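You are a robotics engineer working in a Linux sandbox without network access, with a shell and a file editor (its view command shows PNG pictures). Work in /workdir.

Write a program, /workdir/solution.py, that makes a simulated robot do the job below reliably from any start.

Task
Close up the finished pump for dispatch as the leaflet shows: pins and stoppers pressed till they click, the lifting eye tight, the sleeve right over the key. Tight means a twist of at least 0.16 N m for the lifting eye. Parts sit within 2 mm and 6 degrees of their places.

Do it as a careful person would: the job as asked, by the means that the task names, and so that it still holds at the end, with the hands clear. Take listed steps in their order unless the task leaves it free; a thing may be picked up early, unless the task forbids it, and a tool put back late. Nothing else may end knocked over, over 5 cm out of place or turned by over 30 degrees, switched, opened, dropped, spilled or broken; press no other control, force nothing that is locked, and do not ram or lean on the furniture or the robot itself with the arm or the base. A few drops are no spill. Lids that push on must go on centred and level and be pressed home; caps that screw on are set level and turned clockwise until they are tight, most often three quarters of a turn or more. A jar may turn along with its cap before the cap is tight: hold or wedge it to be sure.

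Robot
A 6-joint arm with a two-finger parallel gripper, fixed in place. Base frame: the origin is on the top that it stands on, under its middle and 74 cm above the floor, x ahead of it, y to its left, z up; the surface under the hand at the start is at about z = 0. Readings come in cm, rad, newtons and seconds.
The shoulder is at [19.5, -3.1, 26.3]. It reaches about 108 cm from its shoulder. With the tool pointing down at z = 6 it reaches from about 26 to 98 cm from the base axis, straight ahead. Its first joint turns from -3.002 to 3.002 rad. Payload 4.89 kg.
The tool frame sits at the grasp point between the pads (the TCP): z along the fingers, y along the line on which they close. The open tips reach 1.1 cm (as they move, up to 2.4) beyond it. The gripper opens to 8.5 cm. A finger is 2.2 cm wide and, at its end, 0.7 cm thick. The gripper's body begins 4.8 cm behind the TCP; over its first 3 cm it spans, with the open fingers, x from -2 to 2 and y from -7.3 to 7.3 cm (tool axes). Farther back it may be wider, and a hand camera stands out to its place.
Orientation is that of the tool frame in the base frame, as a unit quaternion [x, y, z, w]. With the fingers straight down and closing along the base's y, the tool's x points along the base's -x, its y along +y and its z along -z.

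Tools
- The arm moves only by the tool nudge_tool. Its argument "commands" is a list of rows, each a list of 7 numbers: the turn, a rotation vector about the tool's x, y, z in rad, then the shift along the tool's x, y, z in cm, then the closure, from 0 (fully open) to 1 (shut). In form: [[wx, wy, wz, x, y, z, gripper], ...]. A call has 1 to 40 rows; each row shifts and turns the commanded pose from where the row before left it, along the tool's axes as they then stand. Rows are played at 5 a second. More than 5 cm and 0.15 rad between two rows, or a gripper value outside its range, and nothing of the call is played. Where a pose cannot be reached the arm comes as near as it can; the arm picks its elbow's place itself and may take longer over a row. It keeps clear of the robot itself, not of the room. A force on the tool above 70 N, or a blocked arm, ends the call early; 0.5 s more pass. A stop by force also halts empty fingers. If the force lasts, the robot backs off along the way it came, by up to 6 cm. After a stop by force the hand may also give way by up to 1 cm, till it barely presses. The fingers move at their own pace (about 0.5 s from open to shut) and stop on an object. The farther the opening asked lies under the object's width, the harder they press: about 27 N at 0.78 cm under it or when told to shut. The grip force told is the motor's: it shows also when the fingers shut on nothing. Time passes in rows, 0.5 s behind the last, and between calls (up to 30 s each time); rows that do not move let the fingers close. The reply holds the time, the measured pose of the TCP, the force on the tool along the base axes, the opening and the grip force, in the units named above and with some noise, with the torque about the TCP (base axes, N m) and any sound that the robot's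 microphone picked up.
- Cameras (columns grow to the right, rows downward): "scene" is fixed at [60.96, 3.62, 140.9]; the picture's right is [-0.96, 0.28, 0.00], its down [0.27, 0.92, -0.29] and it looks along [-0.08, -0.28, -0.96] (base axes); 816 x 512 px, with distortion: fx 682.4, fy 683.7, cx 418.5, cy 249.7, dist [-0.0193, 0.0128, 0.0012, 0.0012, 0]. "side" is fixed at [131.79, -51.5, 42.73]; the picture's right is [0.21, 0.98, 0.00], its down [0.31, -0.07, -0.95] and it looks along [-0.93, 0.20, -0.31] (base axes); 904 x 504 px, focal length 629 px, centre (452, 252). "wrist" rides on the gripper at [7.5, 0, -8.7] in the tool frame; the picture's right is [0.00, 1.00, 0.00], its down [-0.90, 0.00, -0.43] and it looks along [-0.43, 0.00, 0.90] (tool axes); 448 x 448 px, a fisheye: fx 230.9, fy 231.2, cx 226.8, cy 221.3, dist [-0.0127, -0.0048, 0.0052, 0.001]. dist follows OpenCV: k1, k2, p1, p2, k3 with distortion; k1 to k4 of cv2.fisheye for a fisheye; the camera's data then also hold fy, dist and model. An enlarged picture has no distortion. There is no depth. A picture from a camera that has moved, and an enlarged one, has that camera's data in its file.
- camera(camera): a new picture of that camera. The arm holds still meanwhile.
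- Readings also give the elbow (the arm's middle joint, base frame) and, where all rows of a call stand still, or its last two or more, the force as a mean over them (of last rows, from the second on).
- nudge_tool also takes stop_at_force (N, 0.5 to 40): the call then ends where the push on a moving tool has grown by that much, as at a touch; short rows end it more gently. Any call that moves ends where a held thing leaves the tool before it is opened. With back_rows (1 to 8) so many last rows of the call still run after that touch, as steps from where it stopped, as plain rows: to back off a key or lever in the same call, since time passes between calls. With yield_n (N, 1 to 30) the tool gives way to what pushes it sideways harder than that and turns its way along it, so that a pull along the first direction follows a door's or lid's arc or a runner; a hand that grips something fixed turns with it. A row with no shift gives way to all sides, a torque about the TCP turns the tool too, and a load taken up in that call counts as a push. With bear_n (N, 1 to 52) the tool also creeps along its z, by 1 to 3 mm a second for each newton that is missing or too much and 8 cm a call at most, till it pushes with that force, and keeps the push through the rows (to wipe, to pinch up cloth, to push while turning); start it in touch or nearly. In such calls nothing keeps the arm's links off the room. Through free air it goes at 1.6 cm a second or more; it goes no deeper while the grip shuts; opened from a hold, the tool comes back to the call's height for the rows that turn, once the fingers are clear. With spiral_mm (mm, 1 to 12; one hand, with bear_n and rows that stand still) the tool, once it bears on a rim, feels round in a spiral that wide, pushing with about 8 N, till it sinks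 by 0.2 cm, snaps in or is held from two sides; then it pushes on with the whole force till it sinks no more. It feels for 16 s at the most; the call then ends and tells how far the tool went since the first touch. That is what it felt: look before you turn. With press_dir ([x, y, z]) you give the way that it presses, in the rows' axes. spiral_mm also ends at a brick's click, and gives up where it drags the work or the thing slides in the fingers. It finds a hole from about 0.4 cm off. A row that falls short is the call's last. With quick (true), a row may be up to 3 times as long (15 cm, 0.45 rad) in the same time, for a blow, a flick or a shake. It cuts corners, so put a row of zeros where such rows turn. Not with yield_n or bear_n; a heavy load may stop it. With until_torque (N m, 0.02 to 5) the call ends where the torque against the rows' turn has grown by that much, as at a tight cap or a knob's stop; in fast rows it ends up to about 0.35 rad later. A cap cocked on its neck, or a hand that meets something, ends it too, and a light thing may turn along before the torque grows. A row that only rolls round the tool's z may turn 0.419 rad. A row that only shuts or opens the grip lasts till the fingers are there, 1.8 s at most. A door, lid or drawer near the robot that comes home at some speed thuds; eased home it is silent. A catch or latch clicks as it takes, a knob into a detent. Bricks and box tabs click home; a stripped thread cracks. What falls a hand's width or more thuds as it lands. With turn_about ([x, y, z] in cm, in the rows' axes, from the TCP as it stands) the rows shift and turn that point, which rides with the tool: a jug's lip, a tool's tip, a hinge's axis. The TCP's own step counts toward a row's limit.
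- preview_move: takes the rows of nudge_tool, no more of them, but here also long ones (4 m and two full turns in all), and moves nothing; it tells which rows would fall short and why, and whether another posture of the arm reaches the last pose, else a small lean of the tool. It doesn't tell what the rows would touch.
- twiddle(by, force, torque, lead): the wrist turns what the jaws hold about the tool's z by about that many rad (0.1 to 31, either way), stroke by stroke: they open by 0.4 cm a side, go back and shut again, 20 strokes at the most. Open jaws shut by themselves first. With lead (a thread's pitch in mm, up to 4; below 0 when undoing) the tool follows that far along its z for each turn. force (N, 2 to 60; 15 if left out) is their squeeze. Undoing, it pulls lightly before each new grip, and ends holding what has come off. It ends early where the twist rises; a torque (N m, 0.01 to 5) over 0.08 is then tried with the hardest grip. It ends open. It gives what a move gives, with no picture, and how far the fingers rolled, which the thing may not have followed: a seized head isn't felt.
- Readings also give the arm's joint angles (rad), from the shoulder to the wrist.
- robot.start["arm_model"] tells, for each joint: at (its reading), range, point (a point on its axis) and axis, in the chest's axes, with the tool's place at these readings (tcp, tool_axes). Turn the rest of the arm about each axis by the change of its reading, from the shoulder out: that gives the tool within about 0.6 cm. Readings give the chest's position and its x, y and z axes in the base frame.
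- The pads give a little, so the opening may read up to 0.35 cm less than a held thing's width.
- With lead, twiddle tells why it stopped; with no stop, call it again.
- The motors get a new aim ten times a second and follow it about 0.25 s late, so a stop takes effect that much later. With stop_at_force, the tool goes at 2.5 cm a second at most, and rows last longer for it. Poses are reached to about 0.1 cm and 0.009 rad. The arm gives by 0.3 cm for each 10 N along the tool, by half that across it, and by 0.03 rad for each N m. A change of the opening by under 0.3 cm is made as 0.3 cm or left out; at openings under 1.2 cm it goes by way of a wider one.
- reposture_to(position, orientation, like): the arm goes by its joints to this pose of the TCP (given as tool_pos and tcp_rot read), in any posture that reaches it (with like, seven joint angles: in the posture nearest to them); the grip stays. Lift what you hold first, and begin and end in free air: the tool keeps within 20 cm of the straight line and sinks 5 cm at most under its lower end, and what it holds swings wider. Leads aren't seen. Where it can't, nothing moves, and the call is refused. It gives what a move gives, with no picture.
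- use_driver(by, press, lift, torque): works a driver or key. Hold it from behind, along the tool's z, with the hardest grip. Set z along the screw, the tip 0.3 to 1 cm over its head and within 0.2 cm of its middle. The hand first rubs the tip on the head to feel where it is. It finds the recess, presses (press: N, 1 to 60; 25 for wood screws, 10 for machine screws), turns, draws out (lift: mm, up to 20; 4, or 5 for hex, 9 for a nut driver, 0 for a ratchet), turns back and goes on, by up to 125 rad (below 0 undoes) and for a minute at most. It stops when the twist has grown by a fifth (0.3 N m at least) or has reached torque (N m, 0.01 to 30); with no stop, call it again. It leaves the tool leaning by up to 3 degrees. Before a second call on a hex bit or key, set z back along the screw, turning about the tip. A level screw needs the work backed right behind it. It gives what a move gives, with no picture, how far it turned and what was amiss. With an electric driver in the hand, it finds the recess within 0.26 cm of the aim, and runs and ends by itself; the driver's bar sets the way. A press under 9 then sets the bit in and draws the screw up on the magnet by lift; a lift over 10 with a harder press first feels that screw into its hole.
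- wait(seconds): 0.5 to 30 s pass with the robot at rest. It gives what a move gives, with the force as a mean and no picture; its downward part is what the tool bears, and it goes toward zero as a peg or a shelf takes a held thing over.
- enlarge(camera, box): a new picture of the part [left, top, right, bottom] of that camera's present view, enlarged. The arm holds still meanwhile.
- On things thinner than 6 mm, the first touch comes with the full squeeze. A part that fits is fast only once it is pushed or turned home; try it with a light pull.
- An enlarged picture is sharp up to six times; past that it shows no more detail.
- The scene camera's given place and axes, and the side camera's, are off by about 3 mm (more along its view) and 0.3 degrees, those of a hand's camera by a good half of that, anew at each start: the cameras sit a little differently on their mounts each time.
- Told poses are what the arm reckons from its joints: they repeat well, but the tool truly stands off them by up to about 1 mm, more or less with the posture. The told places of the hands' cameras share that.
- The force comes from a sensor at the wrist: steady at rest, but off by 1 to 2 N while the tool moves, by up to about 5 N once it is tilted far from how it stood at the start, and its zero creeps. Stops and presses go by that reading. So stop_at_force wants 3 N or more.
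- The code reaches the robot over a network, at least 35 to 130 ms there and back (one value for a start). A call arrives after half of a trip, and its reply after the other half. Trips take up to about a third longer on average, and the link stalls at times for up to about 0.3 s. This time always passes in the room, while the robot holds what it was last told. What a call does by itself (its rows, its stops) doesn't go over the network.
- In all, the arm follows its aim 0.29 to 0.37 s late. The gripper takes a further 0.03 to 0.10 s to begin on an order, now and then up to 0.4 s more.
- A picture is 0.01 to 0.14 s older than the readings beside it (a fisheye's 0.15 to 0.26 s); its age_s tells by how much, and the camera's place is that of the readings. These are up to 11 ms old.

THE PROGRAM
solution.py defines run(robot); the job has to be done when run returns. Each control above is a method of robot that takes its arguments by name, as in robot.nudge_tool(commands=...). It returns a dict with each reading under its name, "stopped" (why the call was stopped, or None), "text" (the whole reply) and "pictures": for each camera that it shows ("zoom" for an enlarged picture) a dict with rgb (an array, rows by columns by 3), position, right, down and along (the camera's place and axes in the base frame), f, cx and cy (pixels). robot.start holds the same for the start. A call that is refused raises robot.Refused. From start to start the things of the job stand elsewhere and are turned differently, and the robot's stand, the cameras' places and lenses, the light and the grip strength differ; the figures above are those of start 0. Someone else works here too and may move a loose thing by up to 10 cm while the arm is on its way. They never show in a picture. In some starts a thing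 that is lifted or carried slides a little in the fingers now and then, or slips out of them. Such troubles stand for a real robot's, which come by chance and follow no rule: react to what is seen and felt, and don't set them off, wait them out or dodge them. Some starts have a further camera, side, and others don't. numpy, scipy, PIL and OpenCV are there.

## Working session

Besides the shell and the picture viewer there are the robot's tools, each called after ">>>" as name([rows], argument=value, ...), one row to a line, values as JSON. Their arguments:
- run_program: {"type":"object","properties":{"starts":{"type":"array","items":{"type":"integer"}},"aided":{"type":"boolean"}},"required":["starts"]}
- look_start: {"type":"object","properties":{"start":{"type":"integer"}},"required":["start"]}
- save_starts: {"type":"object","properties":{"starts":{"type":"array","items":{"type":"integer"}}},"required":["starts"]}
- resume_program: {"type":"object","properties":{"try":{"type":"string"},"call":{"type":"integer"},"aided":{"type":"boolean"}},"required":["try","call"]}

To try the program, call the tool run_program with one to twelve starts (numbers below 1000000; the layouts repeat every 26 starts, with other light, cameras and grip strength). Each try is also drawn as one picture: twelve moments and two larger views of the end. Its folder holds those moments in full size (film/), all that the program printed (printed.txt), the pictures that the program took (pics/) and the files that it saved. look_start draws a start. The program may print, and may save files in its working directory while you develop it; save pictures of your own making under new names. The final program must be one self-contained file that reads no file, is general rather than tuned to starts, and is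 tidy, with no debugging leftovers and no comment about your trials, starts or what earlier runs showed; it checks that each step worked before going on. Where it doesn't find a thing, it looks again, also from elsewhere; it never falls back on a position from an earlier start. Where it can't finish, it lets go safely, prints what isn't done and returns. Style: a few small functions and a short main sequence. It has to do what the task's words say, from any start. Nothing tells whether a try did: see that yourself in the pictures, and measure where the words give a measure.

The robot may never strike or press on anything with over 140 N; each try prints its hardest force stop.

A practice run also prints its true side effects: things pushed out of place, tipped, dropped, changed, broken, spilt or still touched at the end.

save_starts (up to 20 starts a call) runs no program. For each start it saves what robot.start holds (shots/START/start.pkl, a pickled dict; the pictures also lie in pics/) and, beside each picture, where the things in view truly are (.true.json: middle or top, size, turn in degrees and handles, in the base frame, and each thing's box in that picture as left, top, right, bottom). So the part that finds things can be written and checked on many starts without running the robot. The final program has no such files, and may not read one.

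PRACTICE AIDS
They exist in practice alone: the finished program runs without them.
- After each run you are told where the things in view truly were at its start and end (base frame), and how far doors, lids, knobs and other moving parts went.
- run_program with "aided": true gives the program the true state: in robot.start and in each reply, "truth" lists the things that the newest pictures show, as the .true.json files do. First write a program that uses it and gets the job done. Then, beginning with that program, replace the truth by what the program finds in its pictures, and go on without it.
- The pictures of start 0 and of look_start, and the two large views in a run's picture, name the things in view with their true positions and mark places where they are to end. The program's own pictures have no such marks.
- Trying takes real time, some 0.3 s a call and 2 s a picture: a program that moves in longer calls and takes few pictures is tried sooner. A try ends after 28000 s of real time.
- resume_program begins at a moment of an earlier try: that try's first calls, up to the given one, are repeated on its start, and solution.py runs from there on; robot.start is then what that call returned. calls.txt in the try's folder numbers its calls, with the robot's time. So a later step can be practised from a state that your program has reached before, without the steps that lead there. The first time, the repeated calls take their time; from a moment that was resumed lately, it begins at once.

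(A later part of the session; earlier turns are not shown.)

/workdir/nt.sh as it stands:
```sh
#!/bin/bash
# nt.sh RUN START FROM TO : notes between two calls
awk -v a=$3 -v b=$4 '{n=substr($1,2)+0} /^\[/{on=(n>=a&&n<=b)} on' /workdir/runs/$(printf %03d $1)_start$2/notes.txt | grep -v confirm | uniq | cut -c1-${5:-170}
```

>>> run_program(starts=[78,79,80,81,82,83,84,85,86,87,88,89])

```text
start 78: the program ran to its end; ended at 1510 s after 621 calls; force stops 0; side effects: none; picture: runs/031_start78/film.png
truly, at the start (base frame, cm): large port seal middle [59.2, -38.2, 1.7], turned 134.0 degrees; large port cover middle [59.0, -59.5, 1.5], turned -29.0 degrees; small port seal middle [54.8, -33.6, 1.7], turned 134.0 degrees; small port cover middle [70.4, -52.3, 1.5], turned -124.0 degrees; shaft key middle [51.4, -30.0, 1.9], turned 134.0 degrees; shaft sleeve middle [69.7, -63.5, 2.5], turned 92.0 degrees; push pin middle [33.2, -15.5, 1.9], turned 120.0 degrees; push pin middle [44.4, -22.5, 0.7], turned 177.0 degrees; push pin middle [29.3, -9.0, 1.9], turned 120.0 degrees; push pin middle [30.3, -25.6, 0.7], turned -105.0 degrees; push pin middle [24.1, -24.1, 0.7], turned -118.0 degrees; push pin middle [25.9, -11.0, 1.9], turned 120.0 degrees; dust stopper middle [20.9, -42.5, 1.1], turned 18.0 degrees; dust stopper middle [28.0, -29.0, 1.1], turned -142.0 degrees; lifting eye middle [21.8, -1.8, 0.9], turned 16.0 degrees; leaflet middle [23.4, -65.5, 13.3], turned 139.0 degrees
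truly, at the end (base frame, cm): large port seal middle [37.0, -37.7, 12.9], turned 161.0 degrees; large port cover middle [37.0, -37.7, 13.9], turned -45.0 degrees; small port seal middle [45.5, -46.1, 12.9], turned -3.0 degrees; small port cover middle [45.5, -46.2, 13.9], turned -45.0 degrees; shaft key middle [51.4, -52.1, 7.8], turned 135.0 degrees; shaft sleeve middle [51.3, -52.0, 6.1], turned 135.0 degrees; push pin middle [40.7, -36.5, 13.5], turned 90.0 degrees; push pin middle [33.2, -38.9, 13.5], turned 179.0 degrees; push pin middle [35.8, -41.4, 13.5], turned 75.0 degrees; push pin middle [43.4, -48.2, 13.5], turned -102.0 degrees; push pin middle [47.5, -44.1, 13.5], turned -14.0 degrees; push pin middle [38.2, -33.9, 13.5], turned 120.0 degrees; dust stopper middle [33.9, -31.7, 13.4], turned -32.0 degrees; dust stopper middle [31.0, -34.7, 13.4], turned -29.0 degrees; lifting eye middle [41.5, -42.2, 14.7], turned 43.0 degrees
[330] stopper: the fingers missed the stopper
[380] stopper: the arm was stopped: stopped in row 13: the held thing left the tool; the commanded pose is now the measured one
[621] The pump is closed up.
calls 622 cpu 401

start 79: the program ran to its end; ended at 1634 s after 648 calls; force stops 0; side effects: none; picture: runs/031_start79/film.png
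truly, at the start (base frame, cm): large port seal middle [54.6, -9.0, 1.7], turned -1.0 degrees; large port cover middle [26.0, -1.3, 1.5], turned -57.0 degrees; small port seal middle [61.0, -9.1, 1.7], turned -1.0 degrees; small port cover middle [44.3, -8.6, 1.5], turned -110.0 degrees; shaft key middle [66.0, -9.2, 1.9], turned -1.0 degrees; shaft sleeve middle [24.3, 16.3, 2.5], turned 79.0 degrees; push pin middle [72.7, -7.7, 0.7], turned 28.0 degrees; push pin middle [76.1, -10.3, 0.7], turned 172.0 degrees; push pin middle [85.3, -9.4, 0.7], turned 105.0 degrees; push pin middle [75.1, 3.3, 0.7], turned -36.0 degrees; push pin middle [72.3, -3.0, 0.7], turned 122.0 degrees; push pin middle [85.4, -2.5, 1.9], turned 0.0 degrees; dust stopper middle [78.9, 8.0, 1.1], turned -51.0 degrees; dust stopper middle [79.2, 14.7, 1.1], turned -8.0 degrees; lifting eye middle [91.0, 4.3, 0.9], turned -157.0 degrees; leaflet middle [52.6, 34.3, 13.3], turned 19.0 degrees
truly, at the end (base frame, cm): large port seal middle [62.2, 5.4, 12.9], turned 30.0 degrees; large port cover middle [62.2, 5.5, 13.9], turned 0.0 degrees; small port seal middle [50.2, 5.5, 12.9], turned 41.0 degrees; small port cover middle [50.2, 5.5, 13.9], turned 0.0 degrees; shaft key middle [41.8, 5.5, 7.8], turned 0.0 degrees; shaft sleeve middle [41.9, 5.5, 6.1], turned 0.0 degrees; push pin middle [60.4, 9.0, 13.5], turned 149.0 degrees; push pin middle [64.0, 2.0, 13.5], turned -75.0 degrees; push pin middle [50.2, 8.4, 13.5], turned 13.0 degrees; push pin middle [50.2, 2.6, 13.5], turned -76.0 degrees; push pin middle [64.0, 9.0, 13.5], turned -16.0 degrees; push pin middle [60.4, 2.0, 13.5], turned 45.0 degrees; dust stopper middle [68.6, 7.6, 13.4], turned -36.0 degrees; dust stopper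 middle [68.6, 3.4, 13.4], turned -67.0 degrees; lifting eye middle [55.8, 5.5, 14.7], turned -172.0 degrees; low stacking crate middle [6.0, 46.0, 5.5], turned 1.0 degrees
[133] large seal: the large seal slipped out of the fingers
[648] The pump is closed up.
calls 649 cpu 423

start 80: the program ran to its end; ended at 1590 s after 603 calls; force stops 0; side effects: none; picture: runs/031_start80/film.png
truly, at the start (base frame, cm): large port seal middle [-1.0, 64.2, 1.7], turned -106.0 degrees; large port cover middle [2.4, 86.0, 1.5], turned 165.0 degrees; small port seal middle [-2.7, 58.1, 1.7], turned -106.0 degrees; small port cover middle [-0.1, 74.4, 1.5], turned 165.0 degrees; shaft key middle [-4.1, 53.3, 1.9], turned -106.0 degrees; shaft sleeve middle [13.1, 82.5, 2.5], turned 83.0 degrees; push pin middle [9.4, 36.4, 0.7], turned 138.0 degrees; push pin middle [-1.3, 31.2, 1.9], turned -101.0 degrees; push pin middle [-2.1, 27.5, 1.9], turned -101.0 degrees; push pin middle [14.4, 41.0, 0.7], turned 33.0 degrees; push pin middle [2.6, 30.5, 1.9], turned -101.0 degrees; push pin middle [1.9, 26.7, 1.9], turned -101.0 degrees; dust stopper middle [22.2, 43.4, 1.1], turned -100.0 degrees; dust stopper middle [19.1, 36.6, 1.1], turned -26.0 degrees; lifting eye middle [5.1, 23.7, 0.9], turned -17.0 degrees; leaflet middle [38.6, 62.9, 13.3], turned -86.0 degrees
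truly, at the end (base frame, cm): large port seal middle [10.6, 52.8, 12.9], turned -116.0 degrees; large port cover middle [10.5, 52.8, 13.9], turned -90.0 degrees; small port seal middle [10.5, 64.8, 12.9], turned 131.0 degrees; small port cover middle [10.5, 64.8, 13.9], turned -90.0 degrees; shaft key middle [10.5, 73.2, 7.8], turned -90.0 degrees; shaft sleeve middle [10.5, 73.1, 6.1], turned -90.0 degrees; push pin middle [13.4, 64.8, 13.5], turned 16.0 degrees; push pin middle [7.0, 54.6, 13.5], turned -120.0 degrees; push pin middle [7.0, 51.0, 13.5], turned -90.0 degrees; push pin middle [7.6, 64.8, 13.5], turned -135.0 degrees; push pin middle [14.0, 54.6, 13.5], turned -134.0 degrees; push pin middle [14.0, 51.0, 13.5], turned -135.0 degrees; dust stopper middle [8.4, 46.4, 13.4], turned -130.0 degrees; dust stopper middle [12.6, 46.4, 13.4], turned -42.0 degrees; lifting eye middle [10.5, 59.2, 14.7], turned -63.0 degrees
[603] The pump is closed up.
calls 604 cpu 562

start 81: the program ran to its end; ended at 1227 s after 504 calls; force stops 0; side effects: none; picture: runs/031_start81/film.png
truly, at the start (base frame, cm): large port seal middle [46.4, -9.4, 1.7], turned 9.0 degrees; large port cover middle [31.5, 3.1, 1.5], turned 89.0 degrees; small port seal middle [52.7, -8.3, 1.7], turned 9.0 degrees; small port cover middle [49.8, 17.4, 1.5], turned 71.0 degrees; shaft key middle [57.7, -7.5, 1.9], turned 9.0 degrees; shaft sleeve middle [34.4, -7.8, 2.5], turned 160.0 degrees; push pin middle [72.4, -9.5, 0.7], turned -50.0 degrees; push pin middle [73.8, -3.2, 0.7], turned 56.0 degrees; push pin middle [99.2, -6.9, 0.7], turned 177.0 degrees; push pin middle [87.9, 10.4, 0.7], turned -163.0 degrees; push pin middle [81.2, 3.8,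 0.7], turned 125.0 degrees; push pin middle [90.4, -2.5, 1.9], turned 0.0 degrees; dust stopper middle [78.7, 15.8, 1.1], turned 143.0 degrees; dust stopper middle [83.6, 8.0, 1.1], turned 71.0 degrees; lifting eye middle [97.6, 3.7, 0.9], turned -31.0 degrees; finished pump middle [60.0, 5.5, 6.6], turned 0.0 degrees
truly, at the end (base frame, cm): large port seal middle [67.3, 5.5, 12.9], turned 41.0 degrees; large port cover middle [67.2, 5.5, 13.9], turned 0.0 degrees; small port seal middle [55.2, 5.5, 12.9], turned 41.0 degrees; small port cover middle [55.2, 5.5, 13.9], turned -179.0 degrees; shaft key middle [46.8, 5.5, 7.8], turned 0.0 degrees; shaft sleeve middle [46.9, 5.5, 6.1], turned 0.0 degrees; push pin middle [65.4, 9.0, 13.5], turned 168.0 degrees; push pin middle [69.0, 9.0, 13.5], turned 133.0 degrees; push pin middle [55.2, 8.4, 13.5], turned 19.0 degrees; push pin middle [69.0, 2.0, 13.5], turned -73.0 degrees; push pin middle [55.2, 2.6, 13.5], turned -74.0 degrees; push pin middle [65.4, 2.0, 13.5], turned 45.0 degrees; dust stopper middle [73.6, 7.6, 13.4], turned -158.0 degrees; dust stopper middle [73.6, 3.4, 13.4], turned 131.0 degrees; lifting eye middle [60.8, 5.5, 14.7], turned 1.0 degrees; low stacking crate middle [11.0, 46.0, 5.5], turned 1.0 degrees
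[504] The pump is closed up.
calls 505 cpu 184

start 82: the program ran to its end; ended at 1935 s after 772 calls; force stops 0; side effects: none; picture: runs/031_start82/film.png
truly, at the start (base frame, cm): large port seal middle [58.8, -41.0, 1.7], turned 124.0 degrees; large port cover middle [66.4, -50.0, 1.5], turned -157.0 degrees; small port seal middle [55.2, -35.7, 1.7], turned 124.0 degrees; small port cover middle [59.6, -67.6, 1.5], turned 47.0 degrees; shaft key middle [52.4, -31.6, 1.9], turned 124.0 degrees; shaft sleeve middle [69.9, -64.8, 2.5], turned -17.0 degrees; push pin middle [28.7, -28.8, 0.7], turned 87.0 degrees; push pin middle [31.7, -15.5, 1.9], turned 135.0 degrees; push pin middle [25.2, -7.1, 0.7], turned 139.0 degrees; push pin middle [31.6, -21.0, 1.9], turned 135.0 degrees; push pin middle [31.7, -26.2, 0.7], turned 42.0 degrees; push pin middle [19.3, -19.8, 0.7], turned 150.0 degrees; dust stopper middle [20.9, -24.0, 1.1], turned -19.0 degrees; dust stopper middle [18.9, -28.2, 1.1], turned -97.0 degrees; lifting eye middle [18.0, -9.7, 0.9], turned -167.0 degrees; finished pump middle [42.1, -42.8, 6.6], turned 135.0 degrees
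truly, at the end (base frame, cm): large port seal middle [37.0, -37.7, 12.9], turned 41.0 degrees; large port cover middle [37.0, -37.7, 13.9], turned 135.0 degrees; small port seal middle [45.5, -46.2, 12.9], turned -4.0 degrees; small port cover middle [45.5, -46.2, 13.9], turned -45.0 degrees; shaft key middle [51.4, -52.1, 7.8], turned 135.0 degrees; shaft sleeve middle [51.3, -52.0, 6.1], turned 135.0 degrees; push pin middle [47.5, -44.1, 13.5], turned 87.0 degrees; push pin middle [35.8, -41.4, 13.5], turned 90.0 degrees; push pin middle [43.4, -48.2, 13.5], turned -135.0 degrees; push pin middle [40.7, -36.5, 13.5], turned 121.0 degrees; push pin middle [33.2, -38.9, 13.5], turned -162.0 degrees; push pin middle [38.2, -33.9, 13.5], turned 20.0 degrees; dust stopper middle [31.0, -34.6, 13.4], turned -20.0 degrees; dust stopper middle [33.9, -31.7, 13.4], turned -79.0 degrees; lifting eye middle [41.5, -42.2, 14.7], turned -139.0 degrees
[55] large seal: the large seal slipped out of the fingers
[245] pin: the fingers missed the pin
[311] pin: the fingers missed the pin
[383] pin: the fingers missed the pin
[455] pin: the fingers missed the pin
[575] eye: the arm was stopped: stopped in row 2: the held thing left the tool; the commanded pose is now the measured one
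[716] key: the arm was stopped: stopped in row 2: the held thing left the tool; the commanded pose is now the measured one
[772] The pump is closed up.
calls 773 cpu 464

start 83: the program ran to its end; ended at 4230 s after 1239 calls; force stops 1, the hardest at 70 N; side effects: none; picture: runs/031_start83/film.png
truly, at the start (base frame, cm): large port seal middle [55.0, -18.8, 1.7], turned 0.0 degrees; large port cover middle [22.7, -5.7, 1.5], turned 142.0 degrees; small port seal middle [61.4, -18.8, 1.7], turned 0.0 degrees; small port cover middle [35.4, -19.9, 1.5], turned 77.0 degrees; shaft key middle [66.4, -18.8, 1.9], turned 0.0 degrees; shaft sleeve middle [34.7, -2.8, 2.5], turned 97.0 degrees; push pin middle [75.4, -19.9, 0.7], turned 20.0 degrees; push pin middle [84.6, -17.7, 1.9], turned 3.0 degrees; push pin middle [88.4, -17.5, 1.9], turned 3.0 degrees; push pin middle [80.6, -13.9, 1.9], turned 3.0 degrees; push pin middle [84.9, -4.0, 0.7], turned -168.0 degrees; push pin middle [88.2, -13.5, 1.9], turned 3.0 degrees; dust stopper middle [75.9, 4.3, 1.1], turned 61.0 degrees; dust stopper middle [81.6, 12.5, 1.1], turned 120.0 degrees; lifting eye middle [98.2, -10.9, 0.9], turned 107.0 degrees; leaflet middle [60.6, 30.2, 13.3], turned -15.0 degrees
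truly, at the end (base frame, cm): large port seal middle [62.2, -4.5, 12.9], turned 47.0 degrees; large port cover middle [62.2, -4.5, 13.9], turned -180.0 degrees; small port seal middle [50.2, -4.5, 12.9], turned 26.0 degrees; small port cover middle [50.2, -4.5, 13.9], turned 180.0 degrees; shaft key middle [41.8, -4.5, 7.8], turned 0.0 degrees; shaft sleeve middle [41.9, -4.5, 6.1], turned 0.0 degrees; push pin middle [50.2, -1.6, 13.5], turned 1.0 degrees; push pin middle [60.4, -1.0, 13.5], turned -60.0 degrees; push pin middle [64.0, -1.0, 13.5], turned 90.0 degrees; push pin middle [60.4, -8.0, 13.5], turned 134.0 degrees; push pin middle [50.2, -7.4, 13.5], turned -73.0 degrees; push pin middle [64.0, -8.0, 13.5], turned 15.0 degrees; dust stopper middle [68.6, -2.4, 13.4], turned 32.0 degrees; dust stopper middle [68.6, -6.6, 13.4], turned 165.0 degrees; lifting eye middle [55.8, -4.5, 14.7], turned 5.0 degrees
[52] large seal: the large seal slipped out of the fingers
[399] eye: the eye does not stand in its hole
[431] eye: the fingers missed the eye
[530] eye: no eye is to be had
[548] eye: no eye is to be had
[567] eye: no eye is to be had
[591] eye: the fingers missed the eye
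[692] eye: no eye is to be had
[800] eye: the fingers missed the eye
[824] eye: the fingers missed the eye
[923] eye: no eye is to be had
[1059] eye: the arm was stopped: stopped in row 2: the force on the tool passed its limit at 70 N (the readings are from after the stop); the commanded pose is now the measured one
[1060] eye: the arm was stopped: stopped in row 8: the held thing left the tool; the commanded pose is now the measured one
[1239] The pump is closed up.
calls 1240 cpu 2263

start 84: the program ran to its end; ended at 1298 s after 521 calls; force stops 0; side effects: none; picture: runs/031_start84/film.png
truly, at the start (base frame, cm): large port seal middle [51.2, -25.1, 1.7], turned 5.0 degrees; large port cover middle [35.5, 5.6, 1.5], turned -48.0 degrees; small port seal middle [57.6, -24.4, 1.7], turned 5.0 degrees; small port cover middle [31.9, -24.8, 1.5], turned -48.0 degrees; shaft key middle [62.6, -24.0, 1.9], turned 5.0 degrees; shaft sleeve middle [35.3, -12.1, 2.5], turned 66.0 degrees; push pin middle [83.7, -26.7, 0.7], turned 123.0 degrees; push pin middle [90.6, -26.0, 0.7], turned 133.0 degrees; push pin middle [90.4, -21.5, 1.9], turned 0.0 degrees; push pin middle [86.6, -17.5, 1.9], turned 47.0 degrees; push pin middle [81.3, -10.4, 0.7], turned -65.0 degrees; push pin middle [84.2, -2.4, 0.7], turned 9.0 degrees; dust stopper middle [90.3, 3.1, 1.1], turned -70.0 degrees; dust stopper middle [84.3, 3.0, 1.1], turned -171.0 degrees; lifting eye middle [100.1, -12.1, 0.9], turned 112.0 degrees; leaflet middle [58.7, 26.6, 13.3], turned 2.0 degrees
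truly, at the end (base frame, cm): large port seal middle [67.3, -9.5, 12.9], turned -2.0 degrees; large port cover middle [67.2, -9.5, 13.9], turned -180.0 degrees; small port seal middle [55.3, -9.5, 12.9], turned 26.0 degrees; small port cover middle [55.2, -9.5, 13.9], turned 0.0 degrees; shaft key middle [46.8, -9.5, 7.8], turned 1.0 degrees; shaft sleeve middle [46.9, -9.5, 6.1], turned 0.0 degrees; push pin middle [69.0, -6.0, 13.5], turned 29.0 degrees; push pin middle [55.2, -12.4, 13.5], turned -74.0 degrees; push pin middle [65.4, -6.0, 13.5], turned 15.0 degrees; push pin middle [65.4, -13.0, 13.5], turned -177.0 degrees; push pin middle [55.2, -6.6, 13.5], turned 13.0 degrees; push pin middle [69.0, -13.0, 13.5], turned -89.0 degrees; dust stopper middle [73.6, -7.4, 13.4], turned -84.0 degrees; dust stopper middle [73.6, -11.6, 13.4], turned -153.0 degrees; lifting eye middle [60.8, -9.5, 14.7], turned -166.0 degrees
[521] The pump is closed up.
calls 522 cpu 213

start 85: the program ran to its end; ended at 1094 s after 478 calls; force stops 0; side effects: none; picture: runs/031_start85/film.png
truly, at the start (base frame, cm): large port seal middle [46.3, -15.4, 1.7], turned -11.0 degrees; large port cover middle [30.5, -13.1, 1.5], turned 153.0 degrees; small port seal middle [52.6, -16.6, 1.7], turned -11.0 degrees; small port cover middle [55.0, 11.5, 1.5], turned -101.0 degrees; shaft key middle [57.5, -17.6, 1.9], turned -11.0 degrees; shaft sleeve middle [33.4, 6.5, 2.5], turned -98.0 degrees; push pin middle [63.6, -14.1, 0.7], turned 84.0 degrees; push pin middle [80.4, -20.8, 1.9], turned 1.0 degrees; push pin middle [84.2, -20.7, 1.9], turned 1.0 degrees; push pin middle [79.9, -9.9, 0.7], turned 128.0 degrees; push pin middle [69.0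, -21.2, 0.7], turned -75.0 degrees; push pin middle [77.5, -0.7, 0.7], turned 131.0 degrees; dust stopper middle [71.4, 5.1, 1.1], turned 33.0 degrees; dust stopper middle [84.3, -0.3, 1.1], turned 3.0 degrees; lifting eye middle [88.0, -18.7, 3.6], turned 91.0 degrees; leaflet middle [49.6, 29.6, 13.3], turned 4.0 degrees
truly, at the end (base frame, cm): large port seal middle [62.1, -4.5, 12.9], turned 27.0 degrees; large port cover middle [62.2, -4.5, 13.9], turned -180.0 degrees; small port seal middle [50.1, -4.5, 12.9], turned 26.0 degrees; small port cover middle [50.2, -4.5, 13.9], turned 1.0 degrees; shaft key middle [41.8, -4.5, 7.8], turned 1.0 degrees; shaft sleeve middle [41.9, -4.5, 6.1], turned 0.0 degrees; push pin middle [50.2, -1.6, 13.5], turned 1.0 degrees; push pin middle [60.4, -8.0, 13.5], turned 60.0 degrees; push pin middle [60.4, -1.0, 13.5], turned -74.0 degrees; push pin middle [50.2, -7.4, 13.5], turned -75.0 degrees; push pin middle [64.0, -8.0, 13.5], turned -76.0 degrees; push pin middle [64.0, -1.0, 13.5], turned -29.0 degrees; dust stopper middle [68.6, -2.4, 13.4], turned 139.0 degrees; dust stopper middle [68.6, -6.6, 13.4], turned 61.0 degrees; lifting eye middle [55.8, -4.5, 14.7], turned -172.0 degrees
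[478] The pump is closed up.
calls 479 cpu 106

start 86: the program ran to its end; ended at 1200 s after 485 calls; force stops 0; side effects: none; picture: runs/031_start86/film.png
truly, at the start (base frame, cm): large port seal middle [31.4, -35.7, 1.7], turned -48.0 degrees; large port cover middle [19.7, -26.2, 1.5], turned 17.0 degrees; small port seal middle [35.6, -40.4, 1.7], turned -48.0 degrees; small port cover middle [37.9, -13.1, 1.5], turned 21.0 degrees; shaft key middle [39.0, -44.2, 1.9], turned -48.0 degrees; shaft sleeve middle [51.0, -19.0, 2.5], turned -164.0 degrees; push pin middle [57.5, -59.6, 1.9], turned -45.0 degrees; push pin middle [60.2, -62.3, 1.9], turned -45.0 degrees; push pin middle [57.6, -67.4, 0.7], turned 136.0 degrees; push pin middle [51.8, -51.9, 0.7], turned -58.0 degrees; push pin middle [47.1, -56.3, 0.7], turned 132.0 degrees; push pin middle [67.2, -46.9, 0.7], turned 72.0 degrees; dust stopper middle [67.3, -33.8, 1.1], turned 50.0 degrees; dust stopper middle [69.5, -41.5, 1.1], turned 69.0 degrees; lifting eye middle [61.2, -72.1, 0.9], turned 9.0 degrees; finished pump middle [49.9, -35.0, 6.6], turned -45.0 degrees
truly, at the end (base frame, cm): large port seal middle [54.9, -40.1, 12.9], turned 166.0 degrees; large port cover middle [55.0, -40.1, 13.9], turned -45.0 degrees; small port seal middle [46.5, -31.7, 12.9], turned -5.0 degrees; small port cover middle [46.5, -31.6, 13.9], turned -45.0 degrees; shaft key middle [40.5, -25.7, 7.8], turned -44.0 degrees; shaft sleeve middle [40.6, -25.7, 6.1], turned -45.0 degrees; push pin middle [51.2, -41.3, 13.5], turned 15.0 degrees; push pin middle [56.1, -36.3, 13.5], turned -120.0 degrees; push pin middle [58.7, -38.9, 13.5], turned -104.0 degrees; push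 pin middle [53.7, -43.8, 13.5], turned -122.0 degrees; push pin middle [48.5, -29.6, 13.5], turned 4.0 degrees; push pin middle [44.4, -33.7, 13.5], turned -119.0 degrees; dust stopper middle [58.0, -46.1, 13.4], turned 125.0 degrees; dust stopper middle [61.0, -43.1, 13.4], turned 129.0 degrees; lifting eye middle [50.4, -35.6, 14.7], turned 166.0 degrees; low stacking crate middle [43.8, 28.3, 5.5], turned -44.0 degrees
[485] The pump is closed up.
calls 486 cpu 172

start 87: the program ran to its end; ended at 1303 s after 552 calls; force stops 0; side effects: none; picture: runs/031_start87/film.png
truly, at the start (base frame, cm): large port seal middle [54.6, -23.8, 1.7], turned -3.0 degrees; large port cover middle [19.7, -16.4, 1.5], turned 103.0 degrees; small port seal middle [61.0, -24.1, 1.7], turned -3.0 degrees; small port cover middle [36.0, -14.2, 1.5], turned 101.0 degrees; shaft key middle [66.0, -24.4, 1.9], turned -3.0 degrees; shaft sleeve middle [45.6, 1.8, 2.5], turned -63.0 degrees; push pin middle [86.6, -21.5, 1.9], turned -6.0 degrees; push pin middle [74.5, -24.7, 0.7], turned 40.0 degrees; push pin middle [97.3, -26.9, 0.7], turned -25.0 degrees; push pin middle [83.0, -3.2, 0.7], turned -67.0 degrees; push pin middle [86.6, -17.5, 1.9], turned 0.0 degrees; push pin middle [90.4, -17.5, 1.9], turned 0.0 degrees; dust stopper middle [90.8, -10.0, 1.1], turned 76.0 degrees; dust stopper middle [89.1, -1.8, 1.1], turned 68.0 degrees; lifting eye middle [99.8, -19.2, 0.9], turned -148.0 degrees; finished pump middle [60.0, -9.5, 6.6], turned 0.0 degrees
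truly, at the end (base frame, cm): large port seal middle [67.2, -9.6, 12.9], turned -117.0 degrees; large port cover middle [67.2, -9.5, 13.9], turned 0.0 degrees; small port seal middle [55.2, -9.5, 12.9], turned 26.0 degrees; small port cover middle [55.2, -9.5, 13.9], turned 180.0 degrees; shaft key middle [46.8, -9.5, 7.8], turned 1.0 degrees; shaft sleeve middle [46.9, -9.5, 6.1], turned 0.0 degrees; push pin middle [65.4, -13.0, 13.5], turned 138.0 degrees; push pin middle [69.0, -6.0, 13.5], turned 121.0 degrees; push pin middle [55.2, -6.6, 13.5], turned 4.0 degrees; push pin middle [55.2, -12.4, 13.5], turned -79.0 degrees; push pin middle [65.4, -6.0, 13.5], turned -60.0 degrees; push pin middle [69.0, -13.0, 13.5], turned -90.0 degrees; dust stopper middle [73.6, -7.4, 13.4], turned 49.0 degrees; dust stopper middle [73.6, -11.6, 13.4], turned 143.0 degrees; lifting eye middle [60.8, -9.5, 14.7], turned -177.0 degrees
[342] stopper: the fingers missed the stopper
[392] eye: the arm was stopped: stopped in row 24: the held thing left the tool; the commanded pose is now the measured one
[552] The pump is closed up.
calls 553 cpu 218

start 88: the program ran to its end; ended at 1957 s after 651 calls; force stops 0; side effects: none; picture: runs/031_start88/film.png
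truly, at the start (base frame, cm): large port seal middle [46.8, -12.9, 1.7], turned 6.0 degrees; large port cover middle [21.1, -2.2, 1.5], turned -97.0 degrees; small port seal middle [53.1, -12.3, 1.7], turned 6.0 degrees; small port cover middle [31.6, -12.4, 1.5], turned 22.0 degrees; shaft key middle [58.1, -11.8, 1.9], turned 6.0 degrees; shaft sleeve middle [32.5, 4.7, 2.5], turned -54.0 degrees; push pin middle [67.4, -14.5, 0.7], turned -135.0 degrees; push pin middle [72.7, -8.3, 0.7], turned 176.0 degrees; push pin middle [72.9, -17.5, 0.7], turned 160.0 degrees; push pin middle [81.7, 1.3, 0.7], turned -146.0 degrees; push pin middle [66.9, -8.7, 0.7], turned 170.0 degrees; push pin middle [85.4, -7.5, 1.9], turned 0.0 degrees; dust stopper middle [78.9, 7.5, 1.1], turned 5.0 degrees; dust stopper middle [83.1, 10.2, 1.1], turned -34.0 degrees; lifting eye middle [89.2, -16.0, 0.9], turned -177.0 degrees; leaflet middle [53.3, 24.1, 13.3], turned -9.0 degrees
truly, at the end (base frame, cm): large port seal middle [62.2, 0.4, 12.9], turned 43.0 degrees; large port cover middle [62.2, 0.5, 13.9], turned 180.0 degrees; small port seal middle [50.2, 0.5, 12.9], turned 41.0 degrees; small port cover middle [50.2, 0.5, 13.9], turned 1.0 degrees; shaft key middle [58.1, -11.8, 1.9], turned 6.0 degrees; shaft sleeve middle [32.5, 4.7, 2.5], turned -54.0 degrees; push pin middle [50.2, -2.4, 13.5], turned -69.0 degrees; push pin middle [64.0, 4.0, 13.5], turned -134.0 degrees; push pin middle [64.0, -3.0, 13.5], turned -75.0 degrees; push pin middle [60.4, 4.0, 13.5], turned 0.0 degrees; push pin middle [50.2, 3.4, 13.5], turned -1.0 degrees; push pin middle [60.4, -3.0, 13.5], turned 45.0 degrees; dust stopper middle [68.6, 2.6, 13.4], turned -12.0 degrees; dust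 stopper middle [68.6, -1.6, 13.4], turned -49.0 degrees; lifting eye middle [53.8, -4.2, 0.9], turned 85.0 degrees
[435] eye: the arm was stopped: stopped in row 14: the held thing left the tool; the commanded pose is now the measured one
[454] eye: no eye is to be had
[468] eye: no eye is to be had
[482] eye: no eye is to be had
[496] eye: no eye is to be had
[510] eye: no eye is to be had
[524] eye: no eye is to be had
[538] eye: no eye is to be had
[552] eye: no eye is to be had
[566] eye: no eye is to be had
[580] eye: no eye is to be had
[594] eye: no eye is to be had
[608] eye: no eye is to be had
[622] eye: no eye is to be had
[636] eye: no eye is to be had
[650] eye: no eye is to be had
[651] Not fitted: eye, key, sleeve
calls 652 cpu 776

start 89: the program ran to its end; ended at 2277 s after 950 calls; force stops 0; side effects: none; picture: runs/031_start89/film.png
truly, at the start (base frame, cm): large port seal middle [47.6, -46.0, 1.7], turned 127.0 degrees; large port cover middle [63.3, -75.7, 1.5], turned 158.0 degrees; small port seal middle [43.7, -40.9, 1.7], turned 127.0 degrees; small port cover middle [61.0, -57.5, 1.5], turned 90.0 degrees; shaft key middle [40.7, -36.9, 1.9], turned 127.0 degrees; shaft sleeve middle [50.7, -63.7, 2.5], turned 59.0 degrees; push pin middle [36.2, -33.3, 0.7], turned -62.0 degrees; push pin middle [34.3, -26.6, 0.7], turned 83.0 degrees; push pin middle [17.8, -11.5, 0.7], turned 148.0 degrees; push pin middle [24.5, -28.1, 1.9], turned 135.0 degrees; push pin middle [9.2, -34.2, 0.7], turned 134.0 degrees; push pin middle [16.1, -28.7, 0.7], turned 56.0 degrees; dust stopper middle [17.5, -35.0, 1.1], turned -22.0 degrees; dust stopper middle [7.8, -39.7, 1.1], turned 88.0 degrees; lifting eye middle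 [24.3, -14.3, 0.9], turned -6.0 degrees
truly, at the end (base frame, cm): large port seal middle [29.9, -44.8, 12.9], turned 134.0 degrees; large port cover middle [29.9, -44.8, 13.9], turned 135.0 degrees; small port seal middle [38.4, -53.3, 12.9], turned -19.0 degrees; small port cover middle [38.4, -53.2, 13.9], turned -45.0 degrees; shaft key middle [40.7, -36.9, 1.9], turned 127.0 degrees; shaft sleeve middle [50.7, -63.7, 2.5], turned 59.0 degrees; push pin middle [31.1, -41.0, 13.5], turned 76.0 degrees; push pin middle [28.7, -48.5, 13.5], turned -153.0 degrees; push pin middle [20.8, -51.2, 1.4], turned 95.0 degrees; push pin middle [33.7, -43.6, 13.5], turned 150.0 degrees; push pin middle [26.2, -46.0, 13.5], turned -77.0 degrees; push pin middle [40.4, -51.2, 13.5], turned 118.0 degrees; dust stopper middle [17.5, -35.0, 1.1], turned -22.0 degrees; dust stopper middle [7.8, -39.7, 1.1], turned 88.0 degrees; lifting eye middle [24.3, -14.3, 0.9], turned -6.0 degrees
[167] pin: the pin does not sit right
[248] pin: there is no clear way
[282] pin: there is no clear way
[325] pin: the arm was stopped: out of reach
[441] pin: no pin is to be had
[485] pin: no pin is to be had
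[525] pin: the arm was stopped: stopped in row 6: the held thing left the tool; the commanded pose is now the measured one
[543] pin: no pin is to be had
[560] pin: no pin is to be had
[577] pin: no pin is to be had
[594] pin: no pin is to be had
[611] pin: no pin is to be had
[720] pin: no pin is to be had
[737] pin: no pin is to be had
[768] pin: no pin is to be had
[785] pin: no pin is to be had
[802] pin: no pin is to be had
[819] pin: no pin is to be had
[932] pin: no pin is to be had
[949] pin: no pin is to be had
[950] Not fitted: pin, stopper, stopper, eye, key, sleeve
calls 951 cpu 784
```

```bash
cd /workdir; ./nt.sh 31 88 405 470 190; echo ------; ./nt.sh 31 83 360 600 190 | grep -v -E "rank|free|leads"
```

```text
[406] gripped 1.95 30.9 1.96 [ 0.03 -0.03 -0.01] True
[409] hand stopper 0.69 [ 0.03 -0.03  0.  ] [0. 0. 0.] slid 0.7 [ 0.02 -0.03  0.02] [0.   0.01 0.  ] 31.2
[409] pump [0.04 0.01 0.02]
[412] in [-0.03 -0.02  0.73] 0 [-0.2 -0.4  0.2] True False 31.0
[413] SPIRAL  [0.0, 0.0, 1.0]]
stopped in row 3: it sank and bears again, or is held from two sides; the commanded pose is now the measured one
[413] in [-0.08 -0.01  0.15] 0 [-1.42 -0.37  6.65] True False 31.2
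[414] in [-0.06 -0.01  0.13] 0 [-0.16 -0.8   9.26] False False 31.4
[421] press 0.05 [-0.4 -0.1  1.2] True True 0.0
[426] examine stopper 0.89 0.9 [0.89 0.89 0.45] [-0.03  0.02  0.01] [0.01 0.01 0.01]
[426] examine stopper 0.89 0.88 [0.89 0.89 0.45] [-0.03  0.02  0.01] [0.01 0.01 0.01]
[426] STATE 12 eye 343
[426] PLAN eye 2.84 True [ 89.19 -16.21   0.97] width 3.8 tilts [30. 72.]
[429] hover eye 0.63 [ 0.02  0.1  -0.  ]  0.4 0.95
[433] gripped 3.76 31.4 3.8 [-0.06  0.04 -0.03] True
[435] HEARD heard: thud
[435] HEARD stopped in row 14: the held thing left the tool; the commanded pose is now the measured on
[435] PRINT eye: the arm was stopped: stopped in row 14: the held thing left the tool; the commanded pose is now the measured one
[439] examine eye 0.05 0.25 [ 0.05  0.05  0.01 -0.01] [ 0.11 -0.71  0.42] [ 0.05 -0.02  1.06]
[439] examine eye 0.05 -0.14 [ 0.05  0.05  0.01 -0.01] [ 0.11 -0.71  0.42] [ 0.05 -0.02  1.06]
[446] leads eye [59.95 -5.67  0.  ] 42 [(np.float64(0.34), np.float64(57.0), np.float64(2.0), np.float64(12.0))]
[450] rank 54
[450] free 0.33 [54.85  1.   11.58] plain [0. 0.]
[450] locate eye 0.23 [54.85  1.   11.58] [-0.37  0.29 -0.88]
[454] rank 35
[454] free 0.59 [53.87 -4.25  0.95] plain [0.58 0.16]
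[454] locate eye 0.58 [53.86 -4.25  0.96] [-0.97  0.1  -0.21]
[454] SURVEY 0 lacks [] 404
[454] PRINT eye: no eye is to be had
[458] examine eye 0.1 0.25 [ 0.08  0.1  -0.02  0.  ] [-0.05 -0.55  0.35] [ 0.03 -0.04  2.3 ]
[458] examine eye 0.1 -0.05 [ 0.08  0.1  -0.02  0.  ] [-0.05 -0.55  0.35] [ 0.03 -0.04  2.3 ]
[468] rank 35
[468] free 0.59 [53.9  -4.26  0.96] plain [0.6  0.15]
[468] locate eye 0.6 [53.88 -4.27  0.96] [-0.97  0.09 -0.21]
[468] SURVEY 0 lacks [] 432
[468] PRINT eye: no eye is to be had
------
[361] examine stopper 0.89 0.88 [0.89 0.88 0.48] [-0.01 -0.01 -0.03] [0.01 0.   0.  ]
[361] examine stopper 0.89 0.89 [0.89 0.88 0.48] [-0.01 -0.01 -0.03] [0.01 0.   0.  ]
[361] STATE 12 eye 134
[361] PLAN eye 5.47 False [ 97.89 -10.75   0.95] width 3.8 tilts [15. 15.]
[364] hover eye 0.71 [ 0.28 -0.18  0.  ]  0.71 1.0
[368] gripped 3.6 16.2 3.8 [-0.07 -0.    0.07] True
[380] locate eye 0.61 [60.87  9.69  0.96] [ 0.98 -0.01 -0.21]
[380] PLAN eye 2.09 True [60.87  9.69  0.96] width 3.8 tilts [53. 49.]
[383] hover eye 0.7 [ 0.07 -0.04 -0.  ]  0.7 1.0
[387] gripped 3.77 27.4 3.8 [ 0.03 -0.07 -0.03] True
[390] hand eye 0.51 [0.07 0.   0.  ] [-0. -0. -0.] slid 0.55 [-0.09 -0.01  0.29] [ 0.   -0.03 -0.01] 27.5
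[390] pump [-0.03  0.04  0.04]
[393] in [ 0.06 -0.04  1.13] 0.8 [ 0.7 -1.6  0.6] True False 28.0
[399] examine eye 0.32 0.51 [0.17 0.18 0.32 0.32] [0.03 0.07 1.25] [-0.03  0.03  1.48]
[399] examine eye 0.32 0.13 [0.17 0.18 0.32 0.32] [0.03 0.07 1.25] [-0.03  0.03  1.48]
[399] PRINT eye: the eye does not stand in its hole
[403] examine eye 0.36 0.38 [0.2  0.36 0.15 0.33] [-0.54 -0.33  0.36] [-0.01  0.01  2.35]
[403] examine eye 0.36 0.34 [0.2  0.36 0.15 0.33] [-0.54 -0.33  0.36] [-0.01  0.01  2.35]
[414] locate eye 0.13 [55.89 -4.76 13.34] [ 0.02 -0.18 -0.98]
[418] locate eye 0.26 [60.85 -1.02 14.5 ] [ 0.32 -0.01  0.95]
[422] locate eye 0.49 [68.87 -6.7  12.63] [ 0.28 -0.07 -0.96]
[422] SURVEY 0 lacks [] 266
[422] PLAN eye 19.36 False [68.87 -6.7  12.63] width 0.92 tilts [53.  9.]
[425] hover eye 0.42 [ 0.18  0.19 -0.  ]  0.44 0.7
[429] gripped 0.0 18.0 0.92 [ 0.06 -0.08 -0.12] True
[431] PRINT eye: the fingers missed the eye
[435] examine eye 0.32 0.41 [0.27 0.24 0.32 0.2 ] [ 0.01 -0.09  1.01] [-0.01  0.04  2.36]
[435] examine eye 0.32 0.23 [0.27 0.24 0.32 0.2 ] [ 0.01 -0.09  1.01] [-0.01  0.04  2.36]
[446] locate eye 0.41 [68.45 -6.12 15.29] [0.03 0.29 0.96]
[450] locate eye 0.22 [ 67.2  -19.21   2.04] [-0.52 -0.44  0.73]
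[454] locate eye 0.25 [ 66.69 -18.02   3.37] [-0.61  0.35  0.71]
[482] SCAN 28 lacks ['eye'] 440
[509] SCAN 27 lacks ['eye'] 526
[513] locate eye 0.21 [68.22 18.53  2.19] [-0.54 -0.39  0.74]
[517] locate eye 0.21 [61.31 21.79  0.96] [-0.95  0.24 -0.21]
[521] locate eye 0.16 [45.6  25.52  3.62] [ 0.04 -0.03  1.  ]
[527] locate eye 0.46 [68.59 -2.98 12.73] [ 0.01 -0.52 -0.85]
[527] SURVEY 73 lacks [] 605
[527] PLAN eye 19.08 False [68.59 -2.98 12.73] width 3.8 tilts [ 0. 52.]
[530] hover eye 0.39 [-0.23 -0.51 -0.  ] MOVED 0.58 0.65
[530] PRINT eye: no eye is to be had
[534] examine eye 0.31 0.4 [0.25 0.24 0.31 0.21] [ 0.   -0.09  1.  ] [0.   0.05 2.35]
[534] examine eye 0.31 0.21 [0.25 0.24 0.31 0.21] [ 0.   -0.09  1.  ] [0.   0.05 2.35]
[545] locate eye 0.48 [68.58 -3.06 12.62] [ 0.08 -0.5  -0.86]
[545] SURVEY 0 lacks [] 644
[545] PLAN eye 19.53 False [68.58 -3.06 12.62] width 3.8 tilts [ 0. 55.]
[548] hover eye 0.49 [ 0.01 -0.26  0.  ] MOVED 0.62 0.65
[548] PRINT eye: no eye is to be had
[552] examine eye 0.3 0.4 [0.24 0.26 0.3  0.21] [-0.01 -0.09  1.  ] [0.01 0.04 2.36]
[552] examine eye 0.3 0.2 [0.24 0.26 0.3  0.21] [-0.01 -0.09  1.  ] [0.01 0.04 2.36]
[563] locate eye 0.42 [69.04 -2.28 12.54] [ 0.32 -0.09 -0.94]
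[567] locate eye 0.47 [68.11 -6.27 12.69] [-0.41  0.29 -0.87]
[567] SURVEY 0 lacks [] 697
[567] PRINT eye: no eye is to be had
[571] examine eye 0.32 0.38 [0.27 0.29 0.32 0.21] [ 0.03 -0.08  1.01] [-0.01  0.03  2.36]
[571] examine eye 0.32 0.26 [0.27 0.29 0.32 0.21] [ 0.03 -0.08  1.01] [-0.01  0.03  2.36]
[582] locate eye 0.44 [68.83 -6.99 12.57] [ 0.2  -0.24 -0.95]
[582] SURVEY 0 lacks [] 725
[582] PLAN eye 19.75 False [68.83 -6.99 12.57] width 0.92 tilts [38. 55.]
[585] hover eye 0.44 [-0.15  0.34 -0.  ]  0.43 0.66
[589] gripped 0.0 22.7 0.92 [-0.02 -0.12 -0.15] True
[591] PRINT eye: the fingers missed the eye
[595] examine eye 0.34 0.44 [0.18 0.34 0.18 0.26] [-0.54 -0.33  0.33] [ 0.   -0.01  1.58]
[595] examine eye 0.34 0.25 [0.18 0.34 0.18 0.26] [-0.54 -0.33  0.33] [ 0.   -0.01  1.58]
```

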